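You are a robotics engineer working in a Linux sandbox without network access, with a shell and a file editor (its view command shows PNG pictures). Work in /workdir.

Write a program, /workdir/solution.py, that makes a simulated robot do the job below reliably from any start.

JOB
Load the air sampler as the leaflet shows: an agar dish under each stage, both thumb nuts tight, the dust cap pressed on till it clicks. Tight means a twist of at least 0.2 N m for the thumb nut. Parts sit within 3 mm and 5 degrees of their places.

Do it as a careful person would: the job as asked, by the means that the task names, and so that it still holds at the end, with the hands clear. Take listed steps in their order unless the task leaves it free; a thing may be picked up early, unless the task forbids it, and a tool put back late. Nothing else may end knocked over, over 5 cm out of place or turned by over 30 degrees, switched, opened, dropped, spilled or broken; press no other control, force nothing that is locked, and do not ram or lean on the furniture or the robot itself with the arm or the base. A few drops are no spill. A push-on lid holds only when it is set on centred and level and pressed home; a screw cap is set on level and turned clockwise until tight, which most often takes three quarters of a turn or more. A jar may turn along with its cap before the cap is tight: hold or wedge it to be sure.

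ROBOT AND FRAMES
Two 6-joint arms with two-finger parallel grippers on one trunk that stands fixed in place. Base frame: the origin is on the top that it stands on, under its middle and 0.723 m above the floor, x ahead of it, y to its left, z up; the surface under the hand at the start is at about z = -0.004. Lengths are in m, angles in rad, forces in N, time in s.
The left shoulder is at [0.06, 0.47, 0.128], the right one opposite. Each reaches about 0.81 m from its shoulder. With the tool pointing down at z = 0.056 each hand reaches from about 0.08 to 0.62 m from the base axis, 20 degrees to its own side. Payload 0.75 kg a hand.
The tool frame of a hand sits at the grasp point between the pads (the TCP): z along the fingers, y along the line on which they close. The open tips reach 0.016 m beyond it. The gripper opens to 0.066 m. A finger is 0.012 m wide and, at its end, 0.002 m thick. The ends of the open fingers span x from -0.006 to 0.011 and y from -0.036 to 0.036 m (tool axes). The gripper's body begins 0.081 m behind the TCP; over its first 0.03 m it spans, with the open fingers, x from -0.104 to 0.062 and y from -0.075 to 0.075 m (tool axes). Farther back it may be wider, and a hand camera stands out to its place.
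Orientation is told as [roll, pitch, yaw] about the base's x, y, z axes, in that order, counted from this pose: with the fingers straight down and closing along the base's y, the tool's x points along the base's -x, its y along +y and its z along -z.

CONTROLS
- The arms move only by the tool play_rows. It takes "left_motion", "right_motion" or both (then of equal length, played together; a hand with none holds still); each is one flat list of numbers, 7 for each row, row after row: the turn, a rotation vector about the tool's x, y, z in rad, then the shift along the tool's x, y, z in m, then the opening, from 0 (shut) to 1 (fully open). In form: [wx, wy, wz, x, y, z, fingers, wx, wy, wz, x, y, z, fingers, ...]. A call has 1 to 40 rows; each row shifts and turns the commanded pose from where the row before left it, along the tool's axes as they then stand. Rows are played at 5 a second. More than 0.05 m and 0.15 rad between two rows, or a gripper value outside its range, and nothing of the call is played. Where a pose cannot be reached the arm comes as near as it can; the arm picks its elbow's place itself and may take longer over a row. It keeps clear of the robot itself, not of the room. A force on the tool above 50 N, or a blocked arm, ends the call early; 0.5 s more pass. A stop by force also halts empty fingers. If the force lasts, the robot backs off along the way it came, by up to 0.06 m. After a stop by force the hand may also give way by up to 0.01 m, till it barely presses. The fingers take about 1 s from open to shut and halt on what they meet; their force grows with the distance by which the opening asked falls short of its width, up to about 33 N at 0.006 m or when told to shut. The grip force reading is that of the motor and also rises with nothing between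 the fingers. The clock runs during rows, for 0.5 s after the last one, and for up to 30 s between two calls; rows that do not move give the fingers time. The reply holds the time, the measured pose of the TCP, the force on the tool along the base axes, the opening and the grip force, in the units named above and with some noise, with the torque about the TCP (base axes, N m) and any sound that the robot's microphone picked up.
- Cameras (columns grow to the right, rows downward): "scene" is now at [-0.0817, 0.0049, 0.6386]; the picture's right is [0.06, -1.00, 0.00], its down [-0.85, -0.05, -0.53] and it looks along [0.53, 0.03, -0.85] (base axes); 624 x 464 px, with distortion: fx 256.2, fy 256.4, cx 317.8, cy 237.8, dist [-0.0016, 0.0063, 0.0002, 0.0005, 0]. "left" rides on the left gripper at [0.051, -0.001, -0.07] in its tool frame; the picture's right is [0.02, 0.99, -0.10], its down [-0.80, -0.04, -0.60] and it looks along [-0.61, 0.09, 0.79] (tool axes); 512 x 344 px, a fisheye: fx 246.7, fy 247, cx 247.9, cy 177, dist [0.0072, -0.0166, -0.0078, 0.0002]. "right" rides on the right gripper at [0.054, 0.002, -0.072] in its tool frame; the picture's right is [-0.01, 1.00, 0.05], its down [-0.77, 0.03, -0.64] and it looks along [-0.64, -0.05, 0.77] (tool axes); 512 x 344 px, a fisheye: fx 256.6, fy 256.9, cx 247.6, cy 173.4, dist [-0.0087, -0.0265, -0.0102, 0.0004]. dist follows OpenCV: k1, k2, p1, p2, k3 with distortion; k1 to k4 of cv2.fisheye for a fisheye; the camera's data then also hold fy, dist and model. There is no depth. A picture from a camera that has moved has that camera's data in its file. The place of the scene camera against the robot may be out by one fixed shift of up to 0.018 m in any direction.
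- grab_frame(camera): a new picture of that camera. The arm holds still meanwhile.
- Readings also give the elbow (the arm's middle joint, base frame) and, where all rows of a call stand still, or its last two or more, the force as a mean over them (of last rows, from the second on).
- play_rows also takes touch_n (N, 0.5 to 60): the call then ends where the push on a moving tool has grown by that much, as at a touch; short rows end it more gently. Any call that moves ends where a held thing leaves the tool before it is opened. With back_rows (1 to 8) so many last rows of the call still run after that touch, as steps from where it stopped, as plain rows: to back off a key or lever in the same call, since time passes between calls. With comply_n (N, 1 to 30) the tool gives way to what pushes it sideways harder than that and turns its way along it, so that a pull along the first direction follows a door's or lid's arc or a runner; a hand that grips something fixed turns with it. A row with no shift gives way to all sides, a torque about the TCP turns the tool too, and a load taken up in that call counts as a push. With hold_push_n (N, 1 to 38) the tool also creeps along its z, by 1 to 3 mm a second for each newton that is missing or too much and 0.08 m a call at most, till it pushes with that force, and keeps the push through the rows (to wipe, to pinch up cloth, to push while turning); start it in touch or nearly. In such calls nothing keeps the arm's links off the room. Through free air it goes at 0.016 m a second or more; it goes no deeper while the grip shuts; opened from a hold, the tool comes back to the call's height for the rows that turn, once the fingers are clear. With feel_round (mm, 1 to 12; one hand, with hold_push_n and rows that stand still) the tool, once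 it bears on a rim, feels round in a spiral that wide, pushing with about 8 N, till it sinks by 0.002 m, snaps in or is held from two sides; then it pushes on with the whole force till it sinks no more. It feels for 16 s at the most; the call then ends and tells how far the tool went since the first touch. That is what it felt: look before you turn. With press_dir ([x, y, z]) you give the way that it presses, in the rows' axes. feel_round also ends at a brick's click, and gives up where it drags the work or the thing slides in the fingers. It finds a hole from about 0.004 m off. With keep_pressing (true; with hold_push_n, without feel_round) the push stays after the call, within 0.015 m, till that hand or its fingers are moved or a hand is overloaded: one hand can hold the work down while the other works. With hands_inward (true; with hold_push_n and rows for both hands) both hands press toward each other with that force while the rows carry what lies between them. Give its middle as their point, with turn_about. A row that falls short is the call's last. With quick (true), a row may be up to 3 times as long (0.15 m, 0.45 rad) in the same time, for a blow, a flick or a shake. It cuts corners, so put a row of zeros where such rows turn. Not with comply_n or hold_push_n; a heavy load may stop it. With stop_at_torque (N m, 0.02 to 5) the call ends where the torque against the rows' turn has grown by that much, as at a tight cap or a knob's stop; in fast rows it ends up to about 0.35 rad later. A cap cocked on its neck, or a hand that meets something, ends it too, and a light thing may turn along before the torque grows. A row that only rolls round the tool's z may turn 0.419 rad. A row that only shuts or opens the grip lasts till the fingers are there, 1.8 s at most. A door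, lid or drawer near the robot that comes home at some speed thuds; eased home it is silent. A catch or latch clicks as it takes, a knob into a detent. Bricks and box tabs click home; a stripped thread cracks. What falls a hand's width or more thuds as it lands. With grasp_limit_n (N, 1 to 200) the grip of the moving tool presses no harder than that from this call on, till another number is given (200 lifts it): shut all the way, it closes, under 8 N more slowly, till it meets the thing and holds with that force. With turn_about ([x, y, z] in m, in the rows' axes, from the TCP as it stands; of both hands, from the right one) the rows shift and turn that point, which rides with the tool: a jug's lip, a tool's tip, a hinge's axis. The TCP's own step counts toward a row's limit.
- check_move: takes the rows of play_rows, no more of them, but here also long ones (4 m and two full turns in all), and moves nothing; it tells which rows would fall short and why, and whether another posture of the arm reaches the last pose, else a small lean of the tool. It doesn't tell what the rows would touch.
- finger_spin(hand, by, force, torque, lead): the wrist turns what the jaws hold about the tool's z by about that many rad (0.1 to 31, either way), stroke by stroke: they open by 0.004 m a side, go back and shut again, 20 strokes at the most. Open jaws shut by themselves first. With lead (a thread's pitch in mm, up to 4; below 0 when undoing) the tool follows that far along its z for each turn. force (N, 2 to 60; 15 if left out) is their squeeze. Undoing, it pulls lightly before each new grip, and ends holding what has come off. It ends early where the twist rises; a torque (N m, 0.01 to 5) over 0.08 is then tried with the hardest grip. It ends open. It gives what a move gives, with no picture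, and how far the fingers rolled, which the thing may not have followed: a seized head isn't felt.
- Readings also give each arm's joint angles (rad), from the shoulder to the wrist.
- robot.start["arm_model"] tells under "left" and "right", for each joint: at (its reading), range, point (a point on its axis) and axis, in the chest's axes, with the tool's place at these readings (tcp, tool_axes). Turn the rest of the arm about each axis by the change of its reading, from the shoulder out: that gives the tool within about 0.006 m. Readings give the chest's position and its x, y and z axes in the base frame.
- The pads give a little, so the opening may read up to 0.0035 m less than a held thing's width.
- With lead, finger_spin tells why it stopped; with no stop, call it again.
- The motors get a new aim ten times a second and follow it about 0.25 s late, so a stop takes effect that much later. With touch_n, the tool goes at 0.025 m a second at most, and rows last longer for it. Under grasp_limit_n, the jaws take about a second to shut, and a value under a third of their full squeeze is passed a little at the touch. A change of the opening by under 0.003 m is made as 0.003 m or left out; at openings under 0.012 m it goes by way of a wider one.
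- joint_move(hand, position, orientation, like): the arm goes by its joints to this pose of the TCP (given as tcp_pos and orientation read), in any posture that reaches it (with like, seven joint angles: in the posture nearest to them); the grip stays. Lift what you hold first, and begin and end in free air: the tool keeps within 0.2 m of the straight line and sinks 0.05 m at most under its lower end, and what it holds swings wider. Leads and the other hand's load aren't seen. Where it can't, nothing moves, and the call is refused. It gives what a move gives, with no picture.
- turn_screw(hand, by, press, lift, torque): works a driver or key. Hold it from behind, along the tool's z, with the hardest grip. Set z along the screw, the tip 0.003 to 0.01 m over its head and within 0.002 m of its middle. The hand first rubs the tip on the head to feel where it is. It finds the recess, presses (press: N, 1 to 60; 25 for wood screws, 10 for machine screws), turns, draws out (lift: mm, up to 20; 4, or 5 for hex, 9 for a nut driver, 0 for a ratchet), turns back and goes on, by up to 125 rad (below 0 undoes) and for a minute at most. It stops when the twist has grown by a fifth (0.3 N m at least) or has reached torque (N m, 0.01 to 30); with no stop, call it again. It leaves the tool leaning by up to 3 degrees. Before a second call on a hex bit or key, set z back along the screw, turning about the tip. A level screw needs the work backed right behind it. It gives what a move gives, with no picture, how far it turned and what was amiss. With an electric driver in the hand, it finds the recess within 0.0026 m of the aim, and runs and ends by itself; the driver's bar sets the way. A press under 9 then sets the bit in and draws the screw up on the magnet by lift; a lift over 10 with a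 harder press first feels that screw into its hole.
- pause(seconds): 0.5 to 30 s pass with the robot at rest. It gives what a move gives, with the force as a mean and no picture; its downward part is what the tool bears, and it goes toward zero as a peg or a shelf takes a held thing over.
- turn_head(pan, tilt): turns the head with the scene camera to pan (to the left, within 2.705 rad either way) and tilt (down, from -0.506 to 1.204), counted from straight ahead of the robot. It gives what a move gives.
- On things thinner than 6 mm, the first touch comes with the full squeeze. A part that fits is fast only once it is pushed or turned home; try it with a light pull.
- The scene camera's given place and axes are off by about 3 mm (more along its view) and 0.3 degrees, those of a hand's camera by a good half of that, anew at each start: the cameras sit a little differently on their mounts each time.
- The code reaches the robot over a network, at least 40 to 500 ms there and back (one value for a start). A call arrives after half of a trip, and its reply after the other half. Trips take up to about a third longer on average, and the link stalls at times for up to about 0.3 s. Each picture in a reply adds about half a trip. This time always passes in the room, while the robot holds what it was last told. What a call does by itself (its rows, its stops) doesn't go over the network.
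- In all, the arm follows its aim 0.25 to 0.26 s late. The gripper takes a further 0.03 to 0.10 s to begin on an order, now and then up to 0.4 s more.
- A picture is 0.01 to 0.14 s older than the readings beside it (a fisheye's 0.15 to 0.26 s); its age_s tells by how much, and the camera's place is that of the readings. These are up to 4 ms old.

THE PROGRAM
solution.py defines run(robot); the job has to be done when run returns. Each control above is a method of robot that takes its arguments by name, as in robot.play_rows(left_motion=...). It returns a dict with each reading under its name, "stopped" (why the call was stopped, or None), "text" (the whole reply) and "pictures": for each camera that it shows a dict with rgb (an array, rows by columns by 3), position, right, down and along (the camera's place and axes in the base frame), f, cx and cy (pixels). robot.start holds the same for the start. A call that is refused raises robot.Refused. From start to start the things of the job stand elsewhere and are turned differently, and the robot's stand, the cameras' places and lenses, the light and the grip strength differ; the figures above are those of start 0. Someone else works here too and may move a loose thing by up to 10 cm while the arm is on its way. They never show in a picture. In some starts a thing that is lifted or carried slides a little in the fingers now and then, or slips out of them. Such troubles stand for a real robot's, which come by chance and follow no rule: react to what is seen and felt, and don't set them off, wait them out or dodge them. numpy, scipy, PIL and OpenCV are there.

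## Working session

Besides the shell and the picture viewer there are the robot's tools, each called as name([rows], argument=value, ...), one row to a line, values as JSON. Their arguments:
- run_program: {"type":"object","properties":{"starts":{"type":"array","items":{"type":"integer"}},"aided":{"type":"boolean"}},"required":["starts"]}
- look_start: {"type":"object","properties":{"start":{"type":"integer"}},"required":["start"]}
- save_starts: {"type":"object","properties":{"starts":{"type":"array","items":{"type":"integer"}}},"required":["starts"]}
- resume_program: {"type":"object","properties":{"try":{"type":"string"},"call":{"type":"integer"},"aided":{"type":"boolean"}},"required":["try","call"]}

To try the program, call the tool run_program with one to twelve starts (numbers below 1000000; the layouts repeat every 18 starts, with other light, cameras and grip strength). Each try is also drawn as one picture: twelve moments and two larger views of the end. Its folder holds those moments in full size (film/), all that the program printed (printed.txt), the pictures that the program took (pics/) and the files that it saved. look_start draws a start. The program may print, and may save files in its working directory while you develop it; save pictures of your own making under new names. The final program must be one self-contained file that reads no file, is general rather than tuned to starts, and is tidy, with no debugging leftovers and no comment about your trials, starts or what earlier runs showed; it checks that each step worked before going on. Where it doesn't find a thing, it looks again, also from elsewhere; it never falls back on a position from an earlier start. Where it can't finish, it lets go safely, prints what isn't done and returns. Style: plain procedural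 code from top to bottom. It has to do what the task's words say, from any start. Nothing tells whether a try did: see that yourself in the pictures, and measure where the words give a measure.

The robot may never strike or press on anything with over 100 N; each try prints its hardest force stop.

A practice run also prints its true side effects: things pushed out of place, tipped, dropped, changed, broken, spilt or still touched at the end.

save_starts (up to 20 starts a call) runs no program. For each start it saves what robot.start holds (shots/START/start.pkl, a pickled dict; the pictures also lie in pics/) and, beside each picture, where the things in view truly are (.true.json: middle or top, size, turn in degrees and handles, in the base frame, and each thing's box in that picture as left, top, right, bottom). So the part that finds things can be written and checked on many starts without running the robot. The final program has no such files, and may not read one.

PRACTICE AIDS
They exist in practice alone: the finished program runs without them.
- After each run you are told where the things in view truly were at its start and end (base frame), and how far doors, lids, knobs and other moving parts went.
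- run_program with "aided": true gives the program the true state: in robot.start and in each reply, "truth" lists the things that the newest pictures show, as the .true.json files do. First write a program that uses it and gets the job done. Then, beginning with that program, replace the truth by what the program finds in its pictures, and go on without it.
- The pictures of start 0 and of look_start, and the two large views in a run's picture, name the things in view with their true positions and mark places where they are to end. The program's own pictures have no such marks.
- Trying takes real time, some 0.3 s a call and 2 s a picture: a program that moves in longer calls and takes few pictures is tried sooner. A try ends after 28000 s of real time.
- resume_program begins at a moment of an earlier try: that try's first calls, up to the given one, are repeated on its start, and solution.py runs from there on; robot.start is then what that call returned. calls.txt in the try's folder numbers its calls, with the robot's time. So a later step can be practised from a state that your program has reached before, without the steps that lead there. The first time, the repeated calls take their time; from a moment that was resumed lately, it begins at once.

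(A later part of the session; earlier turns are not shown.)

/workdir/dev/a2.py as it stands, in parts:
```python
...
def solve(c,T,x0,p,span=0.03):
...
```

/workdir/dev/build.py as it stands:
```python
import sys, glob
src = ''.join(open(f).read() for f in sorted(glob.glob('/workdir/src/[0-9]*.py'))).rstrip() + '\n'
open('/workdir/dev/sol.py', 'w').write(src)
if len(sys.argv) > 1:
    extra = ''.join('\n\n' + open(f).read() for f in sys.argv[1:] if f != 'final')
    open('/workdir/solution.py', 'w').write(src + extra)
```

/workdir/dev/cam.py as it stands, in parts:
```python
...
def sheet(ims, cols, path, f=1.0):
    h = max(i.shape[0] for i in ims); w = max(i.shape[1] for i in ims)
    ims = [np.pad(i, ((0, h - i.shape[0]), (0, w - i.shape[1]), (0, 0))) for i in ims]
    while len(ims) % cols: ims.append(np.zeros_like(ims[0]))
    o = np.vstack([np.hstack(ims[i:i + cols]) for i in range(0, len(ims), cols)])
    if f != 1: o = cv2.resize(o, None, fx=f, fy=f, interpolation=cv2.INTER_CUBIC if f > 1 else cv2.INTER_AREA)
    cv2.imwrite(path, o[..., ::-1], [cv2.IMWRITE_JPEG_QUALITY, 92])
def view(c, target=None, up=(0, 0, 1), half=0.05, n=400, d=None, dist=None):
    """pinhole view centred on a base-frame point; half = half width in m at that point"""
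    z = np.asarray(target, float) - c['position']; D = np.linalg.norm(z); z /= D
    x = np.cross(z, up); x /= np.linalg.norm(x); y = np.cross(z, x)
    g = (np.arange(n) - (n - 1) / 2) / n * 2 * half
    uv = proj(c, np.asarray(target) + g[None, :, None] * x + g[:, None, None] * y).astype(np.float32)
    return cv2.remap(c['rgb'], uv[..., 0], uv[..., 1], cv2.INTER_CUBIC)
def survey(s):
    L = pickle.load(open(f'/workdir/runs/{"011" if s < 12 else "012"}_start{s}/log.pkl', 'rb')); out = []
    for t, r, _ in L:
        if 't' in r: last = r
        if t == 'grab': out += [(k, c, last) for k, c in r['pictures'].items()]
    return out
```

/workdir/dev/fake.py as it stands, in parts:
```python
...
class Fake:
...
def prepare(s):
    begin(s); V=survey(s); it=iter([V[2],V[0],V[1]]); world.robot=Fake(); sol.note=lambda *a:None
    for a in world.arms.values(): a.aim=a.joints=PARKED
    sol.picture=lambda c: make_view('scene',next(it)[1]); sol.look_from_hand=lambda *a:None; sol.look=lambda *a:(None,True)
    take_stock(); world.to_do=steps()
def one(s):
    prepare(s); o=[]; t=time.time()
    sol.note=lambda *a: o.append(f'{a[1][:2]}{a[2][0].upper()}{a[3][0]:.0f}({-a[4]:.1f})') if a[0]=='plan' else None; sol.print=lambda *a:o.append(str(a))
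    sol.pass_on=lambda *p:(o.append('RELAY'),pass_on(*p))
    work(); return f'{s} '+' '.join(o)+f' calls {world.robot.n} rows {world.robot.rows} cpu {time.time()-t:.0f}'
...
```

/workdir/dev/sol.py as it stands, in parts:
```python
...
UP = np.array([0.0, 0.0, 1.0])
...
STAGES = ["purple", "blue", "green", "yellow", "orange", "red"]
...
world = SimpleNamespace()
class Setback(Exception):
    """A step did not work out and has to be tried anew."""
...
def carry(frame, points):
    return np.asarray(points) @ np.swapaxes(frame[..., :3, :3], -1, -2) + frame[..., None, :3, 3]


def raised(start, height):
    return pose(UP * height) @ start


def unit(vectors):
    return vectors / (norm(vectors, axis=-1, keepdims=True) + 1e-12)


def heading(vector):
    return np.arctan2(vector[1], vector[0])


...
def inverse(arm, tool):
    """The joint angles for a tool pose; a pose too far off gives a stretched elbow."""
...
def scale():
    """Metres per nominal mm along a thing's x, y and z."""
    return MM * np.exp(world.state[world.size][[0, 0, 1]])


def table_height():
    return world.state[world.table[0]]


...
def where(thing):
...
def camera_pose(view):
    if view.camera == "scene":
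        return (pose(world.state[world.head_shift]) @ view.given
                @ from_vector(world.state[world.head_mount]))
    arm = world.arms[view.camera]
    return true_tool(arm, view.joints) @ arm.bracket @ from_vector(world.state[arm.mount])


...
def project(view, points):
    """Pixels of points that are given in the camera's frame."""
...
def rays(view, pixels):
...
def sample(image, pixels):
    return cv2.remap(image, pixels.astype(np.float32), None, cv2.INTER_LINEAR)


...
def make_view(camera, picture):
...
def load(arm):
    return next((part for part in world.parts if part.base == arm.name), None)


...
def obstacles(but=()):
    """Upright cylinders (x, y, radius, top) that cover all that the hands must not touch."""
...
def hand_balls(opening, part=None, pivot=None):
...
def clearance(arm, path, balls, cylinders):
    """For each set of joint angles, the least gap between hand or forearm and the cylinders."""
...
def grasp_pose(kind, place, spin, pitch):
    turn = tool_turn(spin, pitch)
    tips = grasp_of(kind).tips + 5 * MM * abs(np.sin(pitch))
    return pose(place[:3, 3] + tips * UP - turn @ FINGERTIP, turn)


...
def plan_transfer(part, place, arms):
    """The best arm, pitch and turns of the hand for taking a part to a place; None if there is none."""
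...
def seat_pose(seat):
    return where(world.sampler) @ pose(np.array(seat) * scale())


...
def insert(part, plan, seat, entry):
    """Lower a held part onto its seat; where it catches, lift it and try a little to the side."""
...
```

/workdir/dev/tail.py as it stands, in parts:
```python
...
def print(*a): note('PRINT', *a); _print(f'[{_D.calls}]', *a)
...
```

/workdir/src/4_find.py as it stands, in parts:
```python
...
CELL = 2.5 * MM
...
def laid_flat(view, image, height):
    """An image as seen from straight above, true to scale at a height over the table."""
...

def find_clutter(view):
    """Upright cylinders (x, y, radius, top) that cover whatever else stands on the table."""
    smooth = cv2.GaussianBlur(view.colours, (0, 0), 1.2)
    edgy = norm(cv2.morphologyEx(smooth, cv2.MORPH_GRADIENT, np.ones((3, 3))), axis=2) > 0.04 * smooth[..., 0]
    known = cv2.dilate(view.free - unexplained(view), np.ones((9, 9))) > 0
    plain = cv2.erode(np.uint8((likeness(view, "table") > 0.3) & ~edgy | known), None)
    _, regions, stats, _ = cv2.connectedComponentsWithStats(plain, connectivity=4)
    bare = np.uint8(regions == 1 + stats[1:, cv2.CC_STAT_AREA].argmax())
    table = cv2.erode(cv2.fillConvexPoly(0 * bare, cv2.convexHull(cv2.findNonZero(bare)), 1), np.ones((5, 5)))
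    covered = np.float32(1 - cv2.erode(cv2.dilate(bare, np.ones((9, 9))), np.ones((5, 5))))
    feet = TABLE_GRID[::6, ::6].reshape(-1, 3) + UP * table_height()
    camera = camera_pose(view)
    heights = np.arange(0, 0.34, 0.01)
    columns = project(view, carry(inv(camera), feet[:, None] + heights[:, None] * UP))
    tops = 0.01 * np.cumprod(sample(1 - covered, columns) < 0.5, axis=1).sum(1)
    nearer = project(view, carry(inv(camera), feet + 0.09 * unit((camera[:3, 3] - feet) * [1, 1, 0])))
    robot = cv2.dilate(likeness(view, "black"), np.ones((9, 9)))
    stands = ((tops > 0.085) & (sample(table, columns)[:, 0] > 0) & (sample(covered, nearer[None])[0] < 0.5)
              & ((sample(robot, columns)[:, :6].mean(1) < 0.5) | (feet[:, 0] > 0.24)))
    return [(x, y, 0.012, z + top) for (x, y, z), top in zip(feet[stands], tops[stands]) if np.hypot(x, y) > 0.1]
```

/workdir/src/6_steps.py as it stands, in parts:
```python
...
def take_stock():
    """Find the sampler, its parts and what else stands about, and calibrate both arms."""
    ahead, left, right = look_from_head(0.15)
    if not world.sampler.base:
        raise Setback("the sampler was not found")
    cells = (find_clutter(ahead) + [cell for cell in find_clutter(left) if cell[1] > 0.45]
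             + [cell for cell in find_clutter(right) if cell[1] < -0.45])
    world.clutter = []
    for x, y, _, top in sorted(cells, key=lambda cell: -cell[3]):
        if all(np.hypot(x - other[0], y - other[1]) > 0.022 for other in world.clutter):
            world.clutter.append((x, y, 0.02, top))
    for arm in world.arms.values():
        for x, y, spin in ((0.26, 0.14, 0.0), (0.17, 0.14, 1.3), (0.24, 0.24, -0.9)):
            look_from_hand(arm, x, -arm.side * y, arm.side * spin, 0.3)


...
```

```bash
cd /workdir/dev; sed -i 's/a.aim=a.joints=PARKED/a.aim=a.joints=PARKED; a.commanded=forward(a,PARKED)/' fake.py; export OMP_NUM_THREADS=1; time python fake.py 2>&1 | tail -18 | sed 's/([0-1]\.[0-9])//g'
```

```text
0 diR7(2.0) puR7 diL7 blR7 diR0 grR35(2.3) diR0 yeR0(2.4) diL7 orR0 diL14 reR0 coL21 baR7 calls 311 rows 1951 cpu 8
1 diL7 puR35(2.5) diL7 blL7 diL7 grR42(2.4) diL7 yeR42(2.5) diL7 orR48(2.6) diL14 reR48(3.0) coL7 RELAY (Setback('the bar is out of reach'),) RELAY (Setback('the bar is out of reach'),) RELAY (Setback('the bar is out of reach'),) calls 294 rows 1931 cpu 8
2 diL42(4.5) puR0 diL0 blR0 diL7 grR0 diR0 yeR0 diL7 orR7 diL-10(2.4) reR7 coL14 RELAY (Setback('the bar is out of reach'),) RELAY (Setback('the bar is out of reach'),) RELAY (Setback('the bar is out of reach'),) calls 298 rows 2023 cpu 8
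3 diL7 puR28(2.4) diL7 blR14(2.1) diL7 grR35(2.1) diL7 yeL7 diR42(2.2) orR35(2.2) diL7 reL14 coL14 RELAY (Setback('the bar is out of reach'),) RELAY (Setback('the bar is out of reach'),) RELAY (Setback('the bar is out of reach'),) calls 292 rows 1864 cpu 8
4 diL0 puL0 diL0 blR48(2.7) diL7 grL7 diL0 yeR0 diL7 orR0 diL0 reR0 coL7 RELAY (Setback('the bar is out of reach'),) RELAY (Setback('the bar is out of reach'),) RELAY (Setback('the bar is out of reach'),) calls 282 rows 1893 cpu 9
5 diL7 puR35(2.2) diL7 blR7 diL7 grR7 diL35(2.4) yeR14 diL7 orR35(2.1) diL7 reL7 coL7 RELAY (Setback('the bar is out of reach'),) RELAY (Setback('the bar is out of reach'),) RELAY (Setback('the bar is out of reach'),) calls 290 rows 1895 cpu 8
6 diL35(2.2) puR0 diL42(3.7) blL35(2.0) diR0 grR0 diR35 yeR7 diL48(3.1) orR7 diL42(2.5) reR7 coR0 RELAY (Setback('the bar is out of reach'),) RELAY (Setback('the bar is out of reach'),) RELAY (Setback('the bar is out of reach'),) calls 272 rows 1823 cpu 8
7 diL7 puL14 diL0 blR14 diL7 grR14 diL0 yeL0 diL0 orL14 diR21(2.0) reR21 coL7 RELAY (Setback('the bar is out of reach'),) RELAY (Setback('the bar is out of reach'),) RELAY (Setback('the bar is out of reach'),) calls 269 rows 1700 cpu 8
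8 diR35(2.5) puR0 diR7(2.2) blR0 diR14 grR0 diR35 yeR0 diR7 orR0 RELAY diR0 reR0 coR48(2.5) RELAY (Setback('the bar is out of reach'),) RELAY (Setback('the bar is out of reach'),) RELAY (Setback('the bar is out of reach'),) calls 301 rows 1894 cpu 8
9 diL0 puL7 diL14(2.4) blL14(2.1) diL0 RELAY grL7 diL0 yeL7 diL7 RELAY orL7 RELAY diL0 reL42(2.3) coL7 RELAY (Setback('the bar is out of reach'),) RELAY (Setback('the bar is out of reach'),) RELAY (Setback('the bar is out of reach'),) calls 345 rows 2121 cpu 10
10 diL0 puR0(2.1) diR35(2.9) blR0(2.4) diL7 grR7 diL0 yeR35(2.4) diL7 orL0(2.4) diL0 reL0 coL7 RELAY (Setback('the bar is out of reach'),) RELAY (Setback('the bar is out of reach'),) RELAY (Setback('the bar is out of reach'),) calls 278 rows 1803 cpu 8
11 diL0 puL35(2.1) diL7 blR42(2.3) diL7 grL14 diL7 yeL7 diL7 orR21(2.3) diL0 reL0 coL7 RELAY (Setback('the bar is out of reach'),) RELAY (Setback('the bar is out of reach'),) RELAY (Setback('the bar is out of reach'),) calls 283 rows 1774 cpu 9
12 diL7(2.4) puR7 diL7 blR7 diL7 grR7 diL7 yeR7(2.2) diL7 orR7 diR-20(2.3) reR7 coL14 RELAY (Setback('the bar is out of reach'),) RELAY (Setback('the bar is out of reach'),) RELAY (Setback('the bar is out of reach'),) calls 288 rows 1950 cpu 10
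13 diL7 puR14 diR14 blR14 diL0 grR14 diL7 yeL7 diL7 orR21 diL7 reR21 coL14 RELAY (Setback('the bar is out of reach'),) RELAY (Setback('the bar is out of reach'),) RELAY (Setback('the bar is out of reach'),) calls 271 rows 1754 cpu 8
14 diL7 puR35(2.1) diL7 blR35(2.1) diL7 grR35(2.1) diR35(2.1) yeL7 diL0 orR35(2.1) diL7 reR21 coL21 baR35(2.3) calls 324 rows 2147 cpu 8
15 diL35(2.2) puR7 diL7 blR7 diL14 grR7 diL14 yeR35(2.1) diL14 orR7 diL21(2.0) reR7 coL28 baR14 calls 322 rows 2061 cpu 8
16 diL0 puR0 diL0 blR35(2.4) diR7 grR7 diL0 yeR7 diL7 orR7 diL0 reR7 coL7 RELAY (Setback('the bar is out of reach'),) RELAY (Setback('the bar is out of reach'),) RELAY (Setback('the bar is out of reach'),) calls 279 rows 1819 cpu 8
17 diR0 puR7 diL7 blR7 diL7 grR7 diR7 yeR7 diL7 orR7 diR0 reR0 coL14 baL21(2.0) calls 317 rows 1970 cpu 7
real	1m48.134s
user	3m32.425s
sys	0m1.050s
```

```bash
cd /workdir/dev; export OMP_NUM_THREADS=1; cat > ../tmp/w0.py <<'E'
import sys; sys.path.insert(0,'/workdir/dev')
from fake import *
W={}
for s in range(18):
    prepare(s); W[s]=pickle.dumps({k:v for k,v in vars(world).items() if k!='robot'})
pickle.dump(W,open('/workdir/tmp/worlds.pkl','wb'))
E
python ../tmp/w0.py; cat >> fake.py <<'E'
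def cached(s):
    vars(world).clear(); vars(world).update(pickle.loads(pickle.load(open('/workdir/tmp/worlds.pkl','rb'))[s])); world.robot=Fake(); sol.note=lambda *a:None
E
cat > ../tmp/w1.py <<'E'
import sys; sys.path.insert(0,'/workdir/dev')
from fake import *
def need(arm,p,d):
    """least tilt (deg) with the wrist leaning along d"""
    for t in range(0,91):
        w=p+0.216*(np.cos(np.radians(t))*UP+np.sin(np.radians(t))*d)
        if norm(w-arm.shoulder)<0.602: return t
    return 99
for s in range(18):
    cached(s); S=where(world.sampler); bar=[p for p in world.parts if p.kind=='bar'][0]; B=where(bar)
    o=f'{s:2d} hub {S[0,3]:.2f} {S[1,3]:5.2f} postdir {np.degrees(heading(S[:,1]))%180:4.0f} sz {scale()[2]*1e3:.2f} |'
    for a in world.arms.values():
        to=lambda p: unit((a.shoulder-p)*[1,1,0])
        p=seat_pose((0,0,206+2))[:3,3]+0.012*UP
        o+=f' {a.name[0]}: bar along {min(need(a,p,k*S[:3,1]) for k in (1,-1)):2d} free {need(a,p,to(p)):2d}'
        k=np.sign(to(p)@S[:3,1]); o+=f' off50 {need(a,p+k*0.05*S[:3,1],k*S[:3,1]):2d}'
        o+=f' pick {min(need(a,B[:3,3]+0.04*UP,k*B[:3,1]) for k in (1,-1)):2d} nuts'
        for y in (-80,80):
            p=seat_pose((0,y,206+4))[:3,3]+0.01*UP; o+=f' {need(a,p,to(p)):2d}'
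        o+=' |'
    print(o)
E
python ../tmp/w1.py
```

```text
 0 hub 0.34 -0.04 postdir   89 sz 0.94 | l: bar along 15 free 13 off50  3 pick 99 nuts 29  0 | r: bar along  0 free  0 off50  0 pick  0 nuts  0 13 |
 1 hub 0.36  0.08 postdir   83 sz 1.11 | l: bar along  0 free  0 off50  0 pick  0 nuts 13  0 | r: bar along 33 free 30 off50 21 pick 52 nuts 13 49 |
 2 hub 0.36 -0.01 postdir   84 sz 1.02 | l: bar along 15 free 12 off50  3 pick 59 nuts 26  0 | r: bar along  9 free  8 off50  0 pick  0 nuts  0 24 |
 3 hub 0.38  0.05 postdir   85 sz 1.03 | l: bar along  5 free  4 off50  0 pick 99 nuts 20  0 | r: bar along 28 free 25 off50 16 pick 21 nuts  7 43 |
 4 hub 0.31 -0.00 postdir   93 sz 0.92 | l: bar along  2 free  2 off50  0 pick  0 nuts 19  0 | r: bar along  0 free  0 off50  0 pick 14 nuts  0 16 |
 5 hub 0.28  0.07 postdir   86 sz 1.06 | l: bar along  0 free  0 off50  0 pick  0 nuts  6  0 | r: bar along 20 free 19 off50  8 pick 20 nuts  0 38 |
 6 hub 0.33 -0.11 postdir   83 sz 1.11 | l: bar along 39 free 33 off50 28 pick 63 nuts 52 16 | r: bar along  0 free  0 off50  0 pick  0 nuts  0  8 |
 7 hub 0.36  0.06 postdir   90 sz 1.04 | l: bar along  0 free  0 off50  0 pick 99 nuts 17  0 | r: bar along 28 free 24 off50 17 pick  2 nuts  7 42 |
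 8 hub 0.38 -0.17 postdir   90 sz 0.95 | l: bar along 53 free 47 off50 41 pick 99 nuts 73 28 | r: bar along  0 free  0 off50  0 pick  0 nuts  0  0 |
 9 hub 0.33  0.17 postdir   94 sz 0.99 | l: bar along  0 free  0 off50  0 pick  0 nuts  0  0 | r: bar along 48 free 42 off50 36 pick 99 nuts 25 64 |
10 hub 0.32  0.05 postdir   83 sz 0.91 | l: bar along  0 free  0 off50  0 pick  0 nuts  6  0 | r: bar along 13 free 13 off50  1 pick 28 nuts  0 29 |
11 hub 0.34  0.09 postdir   87 sz 1.00 | l: bar along  0 free  0 off50  0 pick  0 nuts  3  0 | r: bar along 29 free 27 off50 17 pick 14 nuts  9 45 |
12 hub 0.31  0.02 postdir   84 sz 0.94 | l: bar along  0 free  0 off50  0 pick 99 nuts 13  0 | r: bar along  7 free  7 off50  0 pick  0 nuts  0 24 |
13 hub 0.40  0.04 postdir   90 sz 0.98 | l: bar along  9 free  7 off50  0 pick 24 nuts 25  0 | r: bar along 28 free 24 off50 17 pick 42 nuts  6 42 |
14 hub 0.40  0.05 postdir   88 sz 1.00 | l: bar along  8 free  6 off50  0 pick 99 nuts 21  0 | r: bar along 29 free 25 off50 18 pick  8 nuts  9 42 |
15 hub 0.37 -0.04 postdir   85 sz 1.06 | l: bar along 25 free 21 off50 14 pick 45 nuts 37  5 | r: bar along  7 free  6 off50  0 pick  0 nuts  0 24 |
16 hub 0.33  0.02 postdir   94 sz 0.92 | l: bar along  0 free  0 off50  0 pick  0 nuts 16  0 | r: bar along  9 free  8 off50  0 pick 33 nuts  0 23 |
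17 hub 0.32 -0.02 postdir   96 sz 0.97 | l: bar along 10 free  9 off50  0 pick  9 nuts 27  0 | r: bar along  0 free  0 off50  0 pick 99 nuts  0 15 |
```

```bash
cd /workdir/dev; export OMP_NUM_THREADS=1; cat > ../tmp/w1.py <<'E'
import sys; sys.path.insert(0,'/workdir/dev')
from fake import *
for s in (1,2):
    cached(s); bar=[p for p in world.parts if p.kind=='bar'][0]; B=where(bar); C=obstacles(but=[bar])
    for a in world.arms.values():
      for place,hover in ((B,0.055),(seat_pose((0,0,179.3)),0.06)):
        for spin in heading(place[:,1])+np.array([0,np.pi]):
            tool=grasp_pose('bar',place,spin,0.12); J=np.array([inverse(a,raised(tool,h)) for h in (0,hover)])
            print(s,a.name,round(spin,2),J.round(2).tolist(),clearance(a,J[:1],hand_balls(0.05),C))
    print(plan_transfer(bar,seat_pose((0,0,179.3)),world.arms.values()) is None)
E
python ../tmp/w1.py; grep -n "def do_step" -A14 sol.py
```

```text
1 left 1.08 [[0.66, 0.93, 0.79, -0.12, 1.44, 1.76], [0.66, 0.9, 0.65, -0.12, 1.61, 1.74]] (array([-0.03], dtype=float32), array([0.]))
1 left 4.23 [[0.58, 0.89, 0.86, 0.12, 1.38, -1.5], [0.58, 0.86, 0.73, 0.12, 1.54, -1.48]] (array([-0.02], dtype=float32), array([0.]))
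1 left 1.45 [[0.94, 0.58, 0.75, -0.09, 1.9, 2.37], [0.94, 0.77, 0.2, -0.11, 2.26, 2.33]] (array([0.05], dtype=float32), array([0.2]))
1 left 4.59 [[0.88, 0.42, 1.02, 0.09, 1.62, -0.8], [0.88, 0.51, 0.67, 0.09, 1.88, -0.78]] (array([0.05], dtype=float32), array([0.2]))
1 right 1.08 [[0.92, 1.26, 0.2, 0.02, 1.57, -0.17], [0.92, 1.18, 0.2, 0.02, 1.64, -0.17]] (array([-0.], dtype=float32), array([-0.01]))
1 right 4.23 [[0.93, 1.26, 0.2, -0.02, 1.8, 2.98], [0.93, 1.19, 0.2, -0.02, 1.87, 2.98]] (array([-0.01], dtype=float32), array([-0.02]))
1 right 1.45 [[1.06, 0.93, 0.2, 0.05, 1.9, -0.38], [1.06, 0.85, 0.2, 0.05, 1.98, -0.37]] (array([0.], dtype=float32), array([0.17]))
1 right 4.59 [[1.08, 0.96, 0.2, -0.05, 2.1, 2.75], [1.08, 0.88, 0.2, -0.05, 2.17, 2.75]] (array([-0.01], dtype=float32), array([0.16]))
True
2 left 1.32 [[1.02, 1.26, 0.2, -0.09, 1.77, 2.33], [1.02, 1.18, 0.2, -0.09, 1.84, 2.32]] (array([-0.03], dtype=float32), array([-0.01]))
2 left 4.46 [[0.97, 1.25, 0.2, 0.09, 1.61, -0.84], [0.97, 1.18, 0.2, 0.09, 1.69, -0.83]] (array([-0.02], dtype=float32), array([-0.01]))
2 left 1.47 [[1.04, 0.94, 0.2, -0.08, 2.1, 2.47], [1.04, 0.86, 0.2, -0.09, 2.18, 2.46]] (array([0.03], dtype=float32), array([0.17]))
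2 left 4.61 [[0.99, 0.92, 0.2, 0.08, 1.93, -0.65], [0.99, 0.83, 0.2, 0.08, 2.02, -0.64]] (array([0.05], dtype=float32), array([0.18]))
2 right 1.32 [[0.7, 0.63, 1.37, 0.08, 1.05, -0.66], [0.7, 0.56, 1.3, 0.08, 1.19, -0.65]] (array([-0.01], dtype=float32), array([0.]))
2 right 4.46 [[0.75, 0.75, 1.13, -0.07, 1.36, 2.58], [0.75, 0.7, 1.05, -0.07, 1.5, 2.57]] (array([-0.01], dtype=float32), array([0.]))
2 right 1.47 [[0.98, 0.69, 0.64, 0.06, 1.71, -0.48], [0.98, 0.82, 0.2, 0.06, 2.02, -0.46]] (array([0.05], dtype=float32), array([0.18]))
2 right 4.61 [[1.02, 0.93, 0.2, -0.06, 2.12, 2.66], [1.02, 0.85, 0.2, -0.06, 2.2, 2.66]] (array([0.04], dtype=float32), array([0.18]))
True
1323:def do_step(kind, seat):
1324-    part, plan = fetch(kind, seat)
1325-    stack(part, plan, seat, 28 if kind == "bar" else 5)
1326-
1327-
1328-def steps():
1329-    result = []
1330-    for level, stage in enumerate(STAGES):
1331-        floor = HUB_TOP + level * STAGE_STEP
1332-        result += [("dish", (0, 0, floor + 0.5)), (stage, (0, 0, floor))]
1333-    return result + [("cone", (0, 0, HUB_TOP + 6 * STAGE_STEP)), ("bar", (0, 0, 179.3))]
1334-
1335-
1336-def work():
1337-    while world.to_do:
```

```bash
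cd /workdir/dev; export OMP_NUM_THREADS=1; cat > ../tmp/w1.py <<'E'
import sys; sys.path.insert(0,'/workdir/dev')
from fake import *
for s in (1,2,3):
    cached(s); bar=[p for p in world.parts if p.kind=='bar'][0]; B=where(bar); C=obstacles(but=[bar])
    d=norm(C[:,:2]-B[:2,3],axis=1); print(B[:3,3],len(C)); print(C[np.argsort(d)[:4]])
print(hand_balls(0.05)[27:40]*1e3)
E
python ../tmp/w1.py
```

```text
[ 0.52  0.14 -0.  ] 184
[[0.58 0.12 0.02 0.34]
 [0.6  0.14 0.02 0.34]
 [0.58 0.09 0.02 0.34]
 [0.62 0.12 0.02 0.34]]
[ 0.45 -0.13 -0.01] 165
[[ 0.38 -0.1   0.01  0.01]
 [ 0.38 -0.08  0.01  0.01]
 [ 0.52 -0.16  0.02  0.33]
 [ 0.37 -0.09  0.01  0.01]]
[ 0.53 -0.   -0.  ] 177
[[ 0.6  -0.    0.02  0.34]
 [ 0.62  0.03  0.02  0.34]
 [ 0.58 -0.08  0.02  0.34]
 [ 0.63 -0.02  0.02  0.34]]
[[   0.     0.  -135.    40. ]
 [   0.     0.  -165.    40. ]
 [   0.     0.  -200.    40. ]
 [   0.   -26.    15.     2. ]
 [  -1.   -28.     7.     4. ]
 [  -3.   -30.    -3.     6. ]
 [  -5.   -34.   -17.     9. ]
 [  -8.5  -40.   -36.    13. ]
 [  -7.5  -47.   -60.    18. ]
 [   7.   -26.    15.     2. ]
 [   8.   -28.     7.     4. ]
 [  10.   -30.    -3.     6. ]
 [  12.   -34.   -17.     9. ]]
```

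```bash
cd /workdir/dev; export OMP_NUM_THREADS=1; cat > ../tmp/w2.py <<'E'
import sys; sys.path.insert(0,'/workdir/dev')
from fake import *
def leaflet(view):
    white=np.uint8((view.hsv[...,1]<0.17)&(view.hsv[...,2]>0.95))
    white=cv2.morphologyEx(white,cv2.MORPH_CLOSE,np.ones((3,3)))
    cs,_=cv2.findContours(white,cv2.RETR_EXTERNAL,cv2.CHAIN_APPROX_NONE)
    c=max(cs,key=cv2.contourArea)
    m=cv2.morphologyEx(cv2.drawContours(0*white,[c],0,1,-1),cv2.MORPH_OPEN,np.ones((5,5)))
    cs,_=cv2.findContours(m,cv2.RETR_EXTERNAL,cv2.CHAIN_APPROX_NONE); c=max(cs,key=cv2.contourArea)[:,0]
    q=np.array([c[(c@d).argmax()] for d in ([-1,-1],[1,-1],[1,1],[-1,1])],float)
    return white,q
ims=[]
for s in range(18):
    cached(s); v=make_view('scene',survey(s)[2][1]); w,q=leaflet(v)
    C=camera_pose(v); R=rays(v,q)@C[:3,:3].T; e=C[:3,3]
    k=solve(np.array([R[0],-R[1],R[2]]).T,R[3]); P=R*np.r_[k,1][:,None]; P=e+P*(table_height()-e[2])/P[2:,2].mean()
    up=(P[0]+P[1]-P[2]-P[3])/2
    print(s,P[2:].mean(0),'w',norm(P[2]-P[3]).round(3),'h',norm(up).round(3),'lean',np.degrees(np.arccos(unit(up)[2])).round(),P[:,2])
    im=v.lens['rgb'].copy(); cv2.polylines(im,[np.int32(q)],True,(255,0,255),1); ims.append(im[40:280,160:460])
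sheet(ims,6,'/workdir/tmp/a.jpg')
E
python ../tmp/w2.py
```

```text
0 [ 0.55 -0.05 -0.  ] w 0.406 h 0.286 lean 32.0 [ 0.24  0.24 -0.   -0.01]
1 [ 0.61  0.13 -0.  ] w 0.494 h 0.303 lean 32.0 [ 0.26  0.26 -0.   -0.  ]
2 [ 0.57 -0.03 -0.01] w 0.408 h 0.289 lean 33.0 [ 0.24  0.24 -0.01 -0.  ]
3 [ 0.63  0.01 -0.  ] w 0.442 h 0.328 lean 30.0 [ 0.28  0.29  0.   -0.  ]
4 [ 1.8   1.49 -0.01] w 4.927 h 0.046 lean 56.0 [-0.5   0.54  0.51 -0.53]
5 [ 0.57  0.05 -0.  ] w 0.475 h 0.285 lean 31.0 [ 0.21  0.28  0.03 -0.03]
6 [ 0.6  -0.13 -0.  ] w 0.454 h 0.331 lean 33.0 [ 0.28  0.28 -0.   -0.  ]
7 [ 0.6  -0.02 -0.  ] w 0.462 h 0.334 lean 27.0 [ 0.3   0.29 -0.   -0.  ]
8 [ 0.61 -0.17 -0.  ] w 0.463 h 0.319 lean 30.0 [ 0.27  0.28  0.   -0.  ]
9 [ 0.58  0.18 -0.01] w 0.413 h 0.314 lean 31.0 [ 0.26  0.27 -0.   -0.01]
10 [ 0.49 -0.09 -0.01] w 0.431 h 0.294 lean 32.0 [ 0.24  0.24 -0.01 -0.01]
11 [ 0.56  0.12 -0.01] w 0.446 h 0.293 lean 33.0 [ 0.24  0.24 -0.01 -0.01]
12 [ 0.53 -0.   -0.01] w 0.442 h 0.315 lean 30.0 [ 0.27  0.26 -0.01 -0.  ]
13 [ 0.62  0.03 -0.  ] w 0.468 h 0.33 lean 28.0 [ 0.29  0.29 -0.   -0.01]
14 [ 0.66  0.04 -0.  ] w 0.468 h 0.286 lean 33.0 [ 0.2   0.27  0.03 -0.04]
15 [ 0.64 -0.12 -0.  ] w 0.412 h 0.303 lean 31.0 [ 0.26  0.26 -0.   -0.  ]
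16 [ 1.79  0.17 -0.  ] w 3.783 h 0.098 lean 57.0 [-0.08  0.18  0.12 -0.13]
17 [ 0.56  0.01 -0.01] w 0.39 h 0.279 lean 32.0 [ 0.23  0.23 -0.   -0.01]
```

View /workdir/tmp/a.jpg

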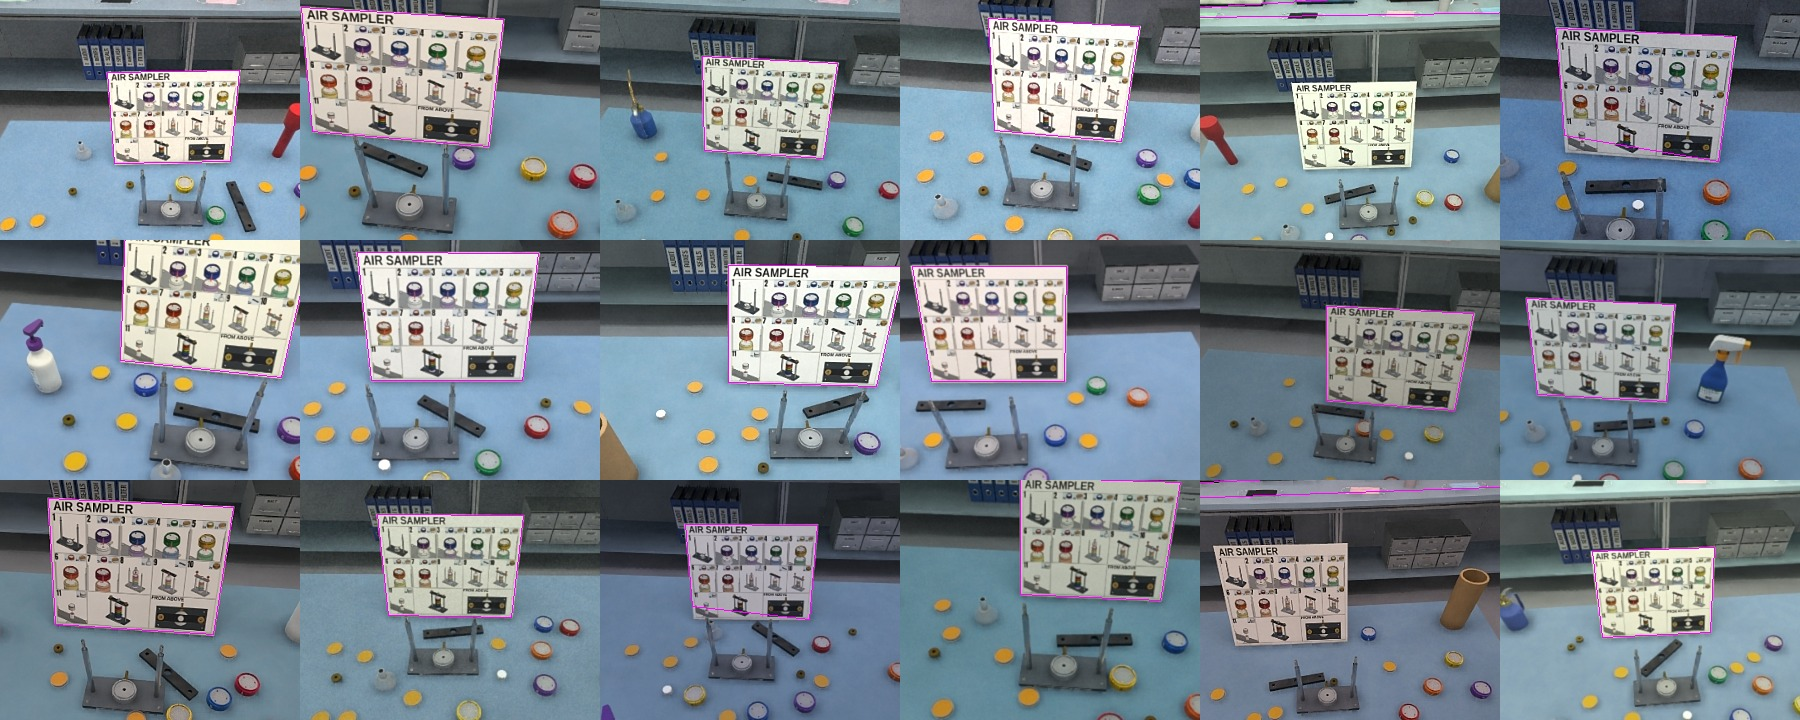

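```bash
cd /workdir; python - <<'E'
s=open('src/4_find.py').read()
s=s.replace('''def find_clutter(view):''','''def find_leaflet(view):
    """The corners of the leaflet, clockwise from top left: a pale rectangle that stands on the table."""
    camera, sheets = camera_pose(view), []
    paleness = view.hsv[..., 2] * (1 - view.hsv[..., 1]) ** 2
    for least in np.arange(0.6, 1.3, 0.05):
        for contour in cv2.findContours(np.uint8(paleness > least), cv2.RETR_EXTERNAL, cv2.CHAIN_APPROX_NONE)[0]:
            if cv2.contourArea(contour) > 5000:
                filled = cv2.drawContours(np.uint8(0 * paleness), [contour], 0, 1, -1)
                inside = np.argwhere(cv2.morphologyEx(filled, cv2.MORPH_OPEN, np.ones((7, 7))))[:, ::-1]
                pixels = inside[(inside @ [[-1, 1, 1, -1], [-1, -1, 1, 1]]).argmax(0)]
                ways = rays(view, pixels) @ camera[:3, :3].T
                ways[:3] *= (np.linalg.pinv(ways[:3].T * [1, -1, 1]) @ ways[3])[:, None]
                corners = camera[:3, 3] + ways * (table_height() - camera[2, 3]) / ways[2:, 2].mean()
                across, upward = corners[2] - corners[3], corners[0] - corners[3]
                flaw = (abs(unit(across)[2]) + abs(unit(across) @ unit(upward))
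                        + abs(cv2.contourArea(pixels) / len(inside) - 1))
                if flaw < 0.2 and 0.3 < norm(across) < 0.6 and unit(upward)[2] > 0.6:
                    sheets.append((flaw - np.log(len(inside)), corners))
    return min(sheets, key=lambda sheet: sheet[0], default=[None])[-1]


def on_leaflet(across, down):
    """A grid of points on the leaflet, at these fractions of its width and height."""
    top_left, top_right, _, foot_left = world.leaflet
    return top_left + across[:, None] * (top_right - top_left) + down[:, None, None] * (foot_left - top_left)


def find_clutter(view):''')
open('src/4_find.py','w').write(s)
E
python dev/build.py; cd dev; export OMP_NUM_THREADS=1; cat > ../tmp/w2.py <<'E'
import sys; sys.path.insert(0,'/workdir/dev')
from fake import *
ims=[]
for s in range(18):
    cached(s); v=make_view('scene',survey(s)[2][1]); P=world.leaflet=find_leaflet(v)
    if P is None: print(s,None); continue
    up=(P[0]+P[1]-P[2]-P[3])/2
    print(s,P[2:].mean(0),'w',norm(P[2]-P[3]).round(3),'h',norm(up).round(3),'lean',np.degrees(np.arccos(unit(up)[2])).round(),P[:,2])
    ims.append(sample(v.lens['rgb'],project(v,carry(inv(camera_pose(v)),on_leaflet(np.linspace(0,1,300),np.linspace(0,1,200))))))
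sheet(ims,6,'/workdir/tmp/a.jpg')
E
python ../tmp/w2.py
```

```text
0 [ 0.54 -0.05 -0.  ] w 0.404 h 0.287 lean 31.0 [ 0.24  0.24 -0.   -0.01]
1 [ 0.6   0.13 -0.  ] w 0.496 h 0.307 lean 32.0 [ 0.26  0.26 -0.   -0.  ]
2 [ 0.57 -0.03 -0.01] w 0.413 h 0.293 lean 36.0 [ 0.23  0.23 -0.   -0.01]
3 [ 0.63  0.01 -0.  ] w 0.437 h 0.328 lean 29.0 [ 0.29  0.29  0.   -0.  ]
4 [ 0.51  0.04 -0.01] w 0.396 h 0.284 lean 30.0 [ 0.24  0.24 -0.01 -0.01]
5 [ 0.53  0.03 -0.  ] w 0.424 h 0.301 lean 31.0 [ 0.26  0.26 -0.    0.  ]
6 [ 0.6  -0.13 -0.  ] w 0.454 h 0.33 lean 32.0 [ 0.28  0.28 -0.   -0.  ]
7 [ 0.6  -0.02 -0.  ] w 0.462 h 0.335 lean 27.0 [ 0.3  0.3 -0.  -0. ]
8 [ 0.61 -0.17 -0.  ] w 0.464 h 0.32 lean 30.0 [ 0.28  0.28 -0.   -0.  ]
9 [ 0.58  0.17 -0.01] w 0.414 h 0.317 lean 32.0 [ 0.27  0.26 -0.01 -0.01]
10 [ 0.49 -0.09 -0.01] w 0.431 h 0.296 lean 32.0 [ 0.24  0.24 -0.01 -0.01]
11 [ 0.56  0.12 -0.01] w 0.446 h 0.293 lean 33.0 [ 0.24  0.24 -0.01 -0.01]
12 [ 0.53 -0.   -0.01] w 0.445 h 0.316 lean 31.0 [ 0.27  0.26 -0.01 -0.01]
13 [ 0.62  0.02 -0.  ] w 0.472 h 0.33 lean 30.0 [ 0.28  0.28 -0.   -0.  ]
14 [ 0.62  0.02 -0.  ] w 0.426 h 0.303 lean 32.0 [ 0.25  0.25 -0.   -0.  ]
15 [ 0.64 -0.12 -0.  ] w 0.415 h 0.304 lean 32.0 [ 0.25  0.25 -0.   -0.  ]
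16 [ 0.56  0.15 -0.  ] w 0.398 h 0.305 lean 30.0 [ 0.26  0.26 -0.   -0.01]
17 [ 0.56  0.01 -0.01] w 0.39 h 0.278 lean 31.0 [ 0.23  0.23 -0.01 -0.01]
```

View /workdir/tmp/a.jpg

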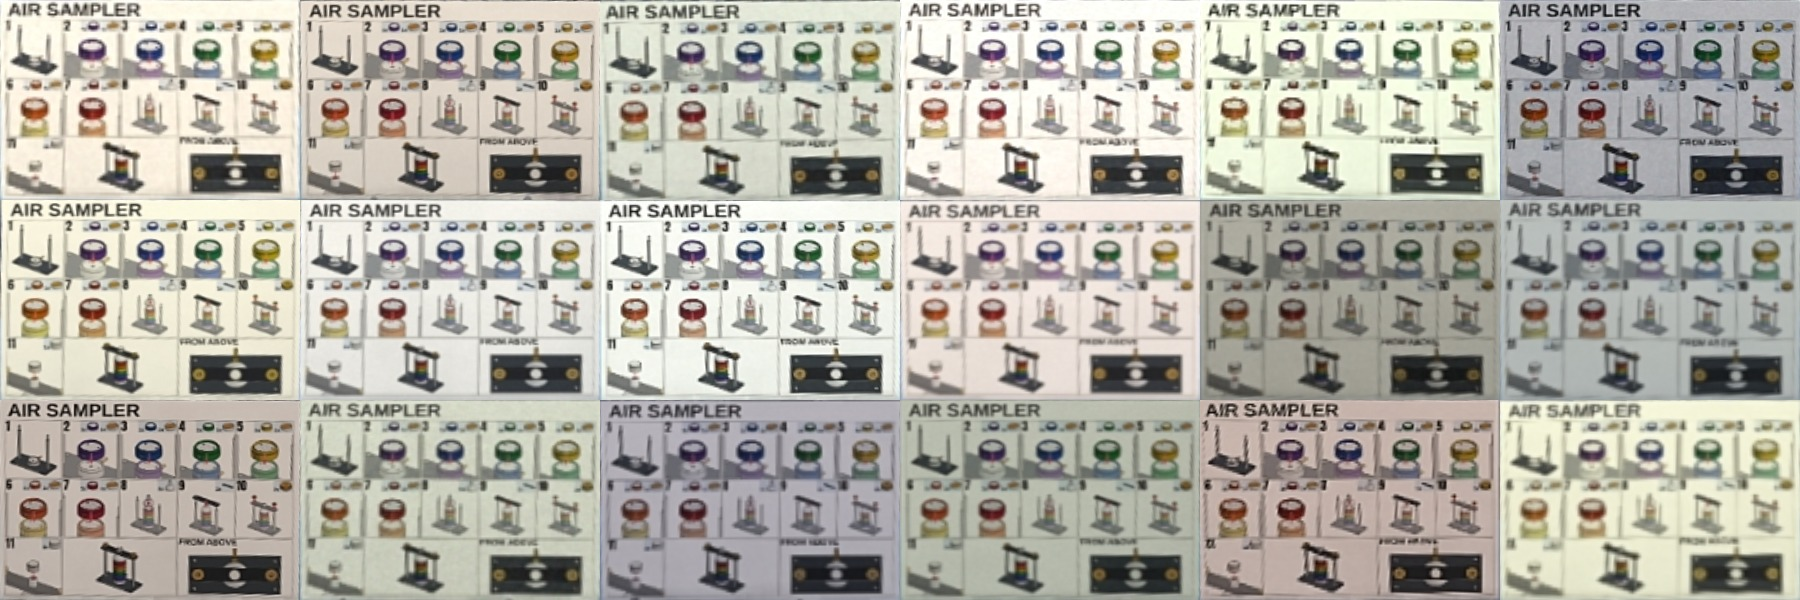

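```bash
cd /workdir; grep -n "def find_leaflet\|def on_leaflet\|def read_leaflet" src/4_find.py; python - <<'E'
s=open('src/4_find.py').read()
if 'def read_leaflet' not in s:
    s=s.replace('''def find_clutter(view):''','''def read_leaflet(view):
    """The stages from the bottom up, by the hue of the one that each of panels 2 to 7 adds."""
    def colours(across, down):
        pixels = project(view, carry(inv(camera_pose(view)), on_leaflet(across, down)))
        return np.float32(sample(view.lens["rgb"], pixels)).reshape(-1, 3)

    span = np.linspace(-0.05, 0.05, 15)
    paper = np.percentile(colours(0.5 + 9 * span, 0.5 + 9 * span), 70, axis=0)
    hues = []
    for row, column in (divmod(panel, 5) for panel in range(1, 7)):
        patch = colours(0.114 + 0.193 * column + span, 0.26 + 0.29 * row + span) / paper
        tint = np.average(patch, axis=0, weights=(np.ptp(patch, axis=1) / (patch.max(1) + 0.1)) ** 4 + 1e-9)
        hues.append((cv2.cvtColor(np.float32([[tint]]), cv2.COLOR_RGB2HSV)[0, 0, 0] + 45) % 360)
    return [STAGES[sum(other > hue for other in hues)] for hue in hues]


def find_clutter(view):''')
    s=s.replace('''    covered = np.float32(1 - cv2.erode(cv2.dilate(bare, np.ones((9, 9))), np.ones((5, 5))))
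''','''    sheet = np.int32(project(view, carry(inv(camera_pose(view)), world.leaflet)))
    cv2.polylines(cv2.fillConvexPoly(bare, sheet, 1), [sheet], True, 1, 9)
    covered = np.float32(1 - cv2.erode(cv2.dilate(bare, np.ones((9, 9))), np.ones((5, 5))))
''')
    open('src/4_find.py','w').write(s)
    s=open('src/6_steps.py').read()
    s=s.replace('''    if not world.sampler.base:
        raise Setback("the sampler was not found")
''','''    world.leaflet = find_leaflet(ahead)
    if not world.sampler.base or world.leaflet is None:
        raise Setback("the sampler or its leaflet was not found")
    world.order = read_leaflet(ahead)
''')
    s=s.replace('''    world.clutter = []
    for x, y, _, top''','''    sheet = on_leaflet(np.linspace(0, 1, 15), np.linspace(0, 1, 9)).reshape(-1, 3)
    world.clutter = [(x, y, 0.02, z) for x, y, z in sheet]
    for x, y, _, top''')
    s=s.replace("for level, stage in enumerate(STAGES):","for level, stage in enumerate(world.order):")
    open('src/6_steps.py','w').write(s)
E
python dev/build.py dev/tail.py; cd dev; export OMP_NUM_THREADS=1; python ../tmp/w0.py; cat > ../tmp/w2.py <<'E'
import sys; sys.path.insert(0,'/workdir/dev')
from fake import *
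ims=[]
for s in range(18):
    cached(s); print(s,world.order==STAGES,len(world.clutter),end='; ')
    v=make_view('scene',survey(s)[2][1]); im=laid_flat(v,v.lens['rgb'],0).copy()
    for x,y,r,z in world.clutter: cv2.circle(im,(int((y+0.8)/CELL),int((x+0.12)/CELL)),int(r/CELL),(255,int(255-min(z/0.34,1)*255),0),1)
    ims.append(im[::-1,::-1])
sheet(ims,4,'/workdir/tmp/a.jpg',0.62)
E
python ../tmp/w2.py; sed -i 's/    prepare(s); o=\[\]; t=time.time()/    cached(s); sol.look=lambda *a:(None,True); sol.look_from_head=lambda *a:None; o=[]; t=time.time()/' fake.py; python fake.py 2>&1 | tail -18 | sed 's/([0-1]\.[0-9])//g; s/^\([0-9]*\) .* co/\1 co/'
```

```text
105:def find_leaflet(view):
126:def on_leaflet(across, down):
    result = (True, func(*args, **kwds))
                    ~~~~^^^^^^^^^^^^^^^
  File "/workdir/dev/fake.py", line 21, in one
    cached(s); sol.look=lambda *a:(None,True); sol.look_from_head=lambda *a:None; o=[]; t=time.time()
    ^^^^^^
NameError: name 'cached' is not defined
"""

The above exception was the direct cause of the following exception:

Traceback (most recent call last):
  File "/workdir/dev/fake.py", line 28, in <module>
    for r in Pool(2).imap(one,[int(a) for a in sys.argv[1:]] or range(18)): print(r)
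             ~~~~~~~~~~~~^^^^^^^^^^^^^^^^^^^^^^^^^^^^^^^^^^^^^^^^^^^^^^^^^
NameError: name 'cached' is not defined
```

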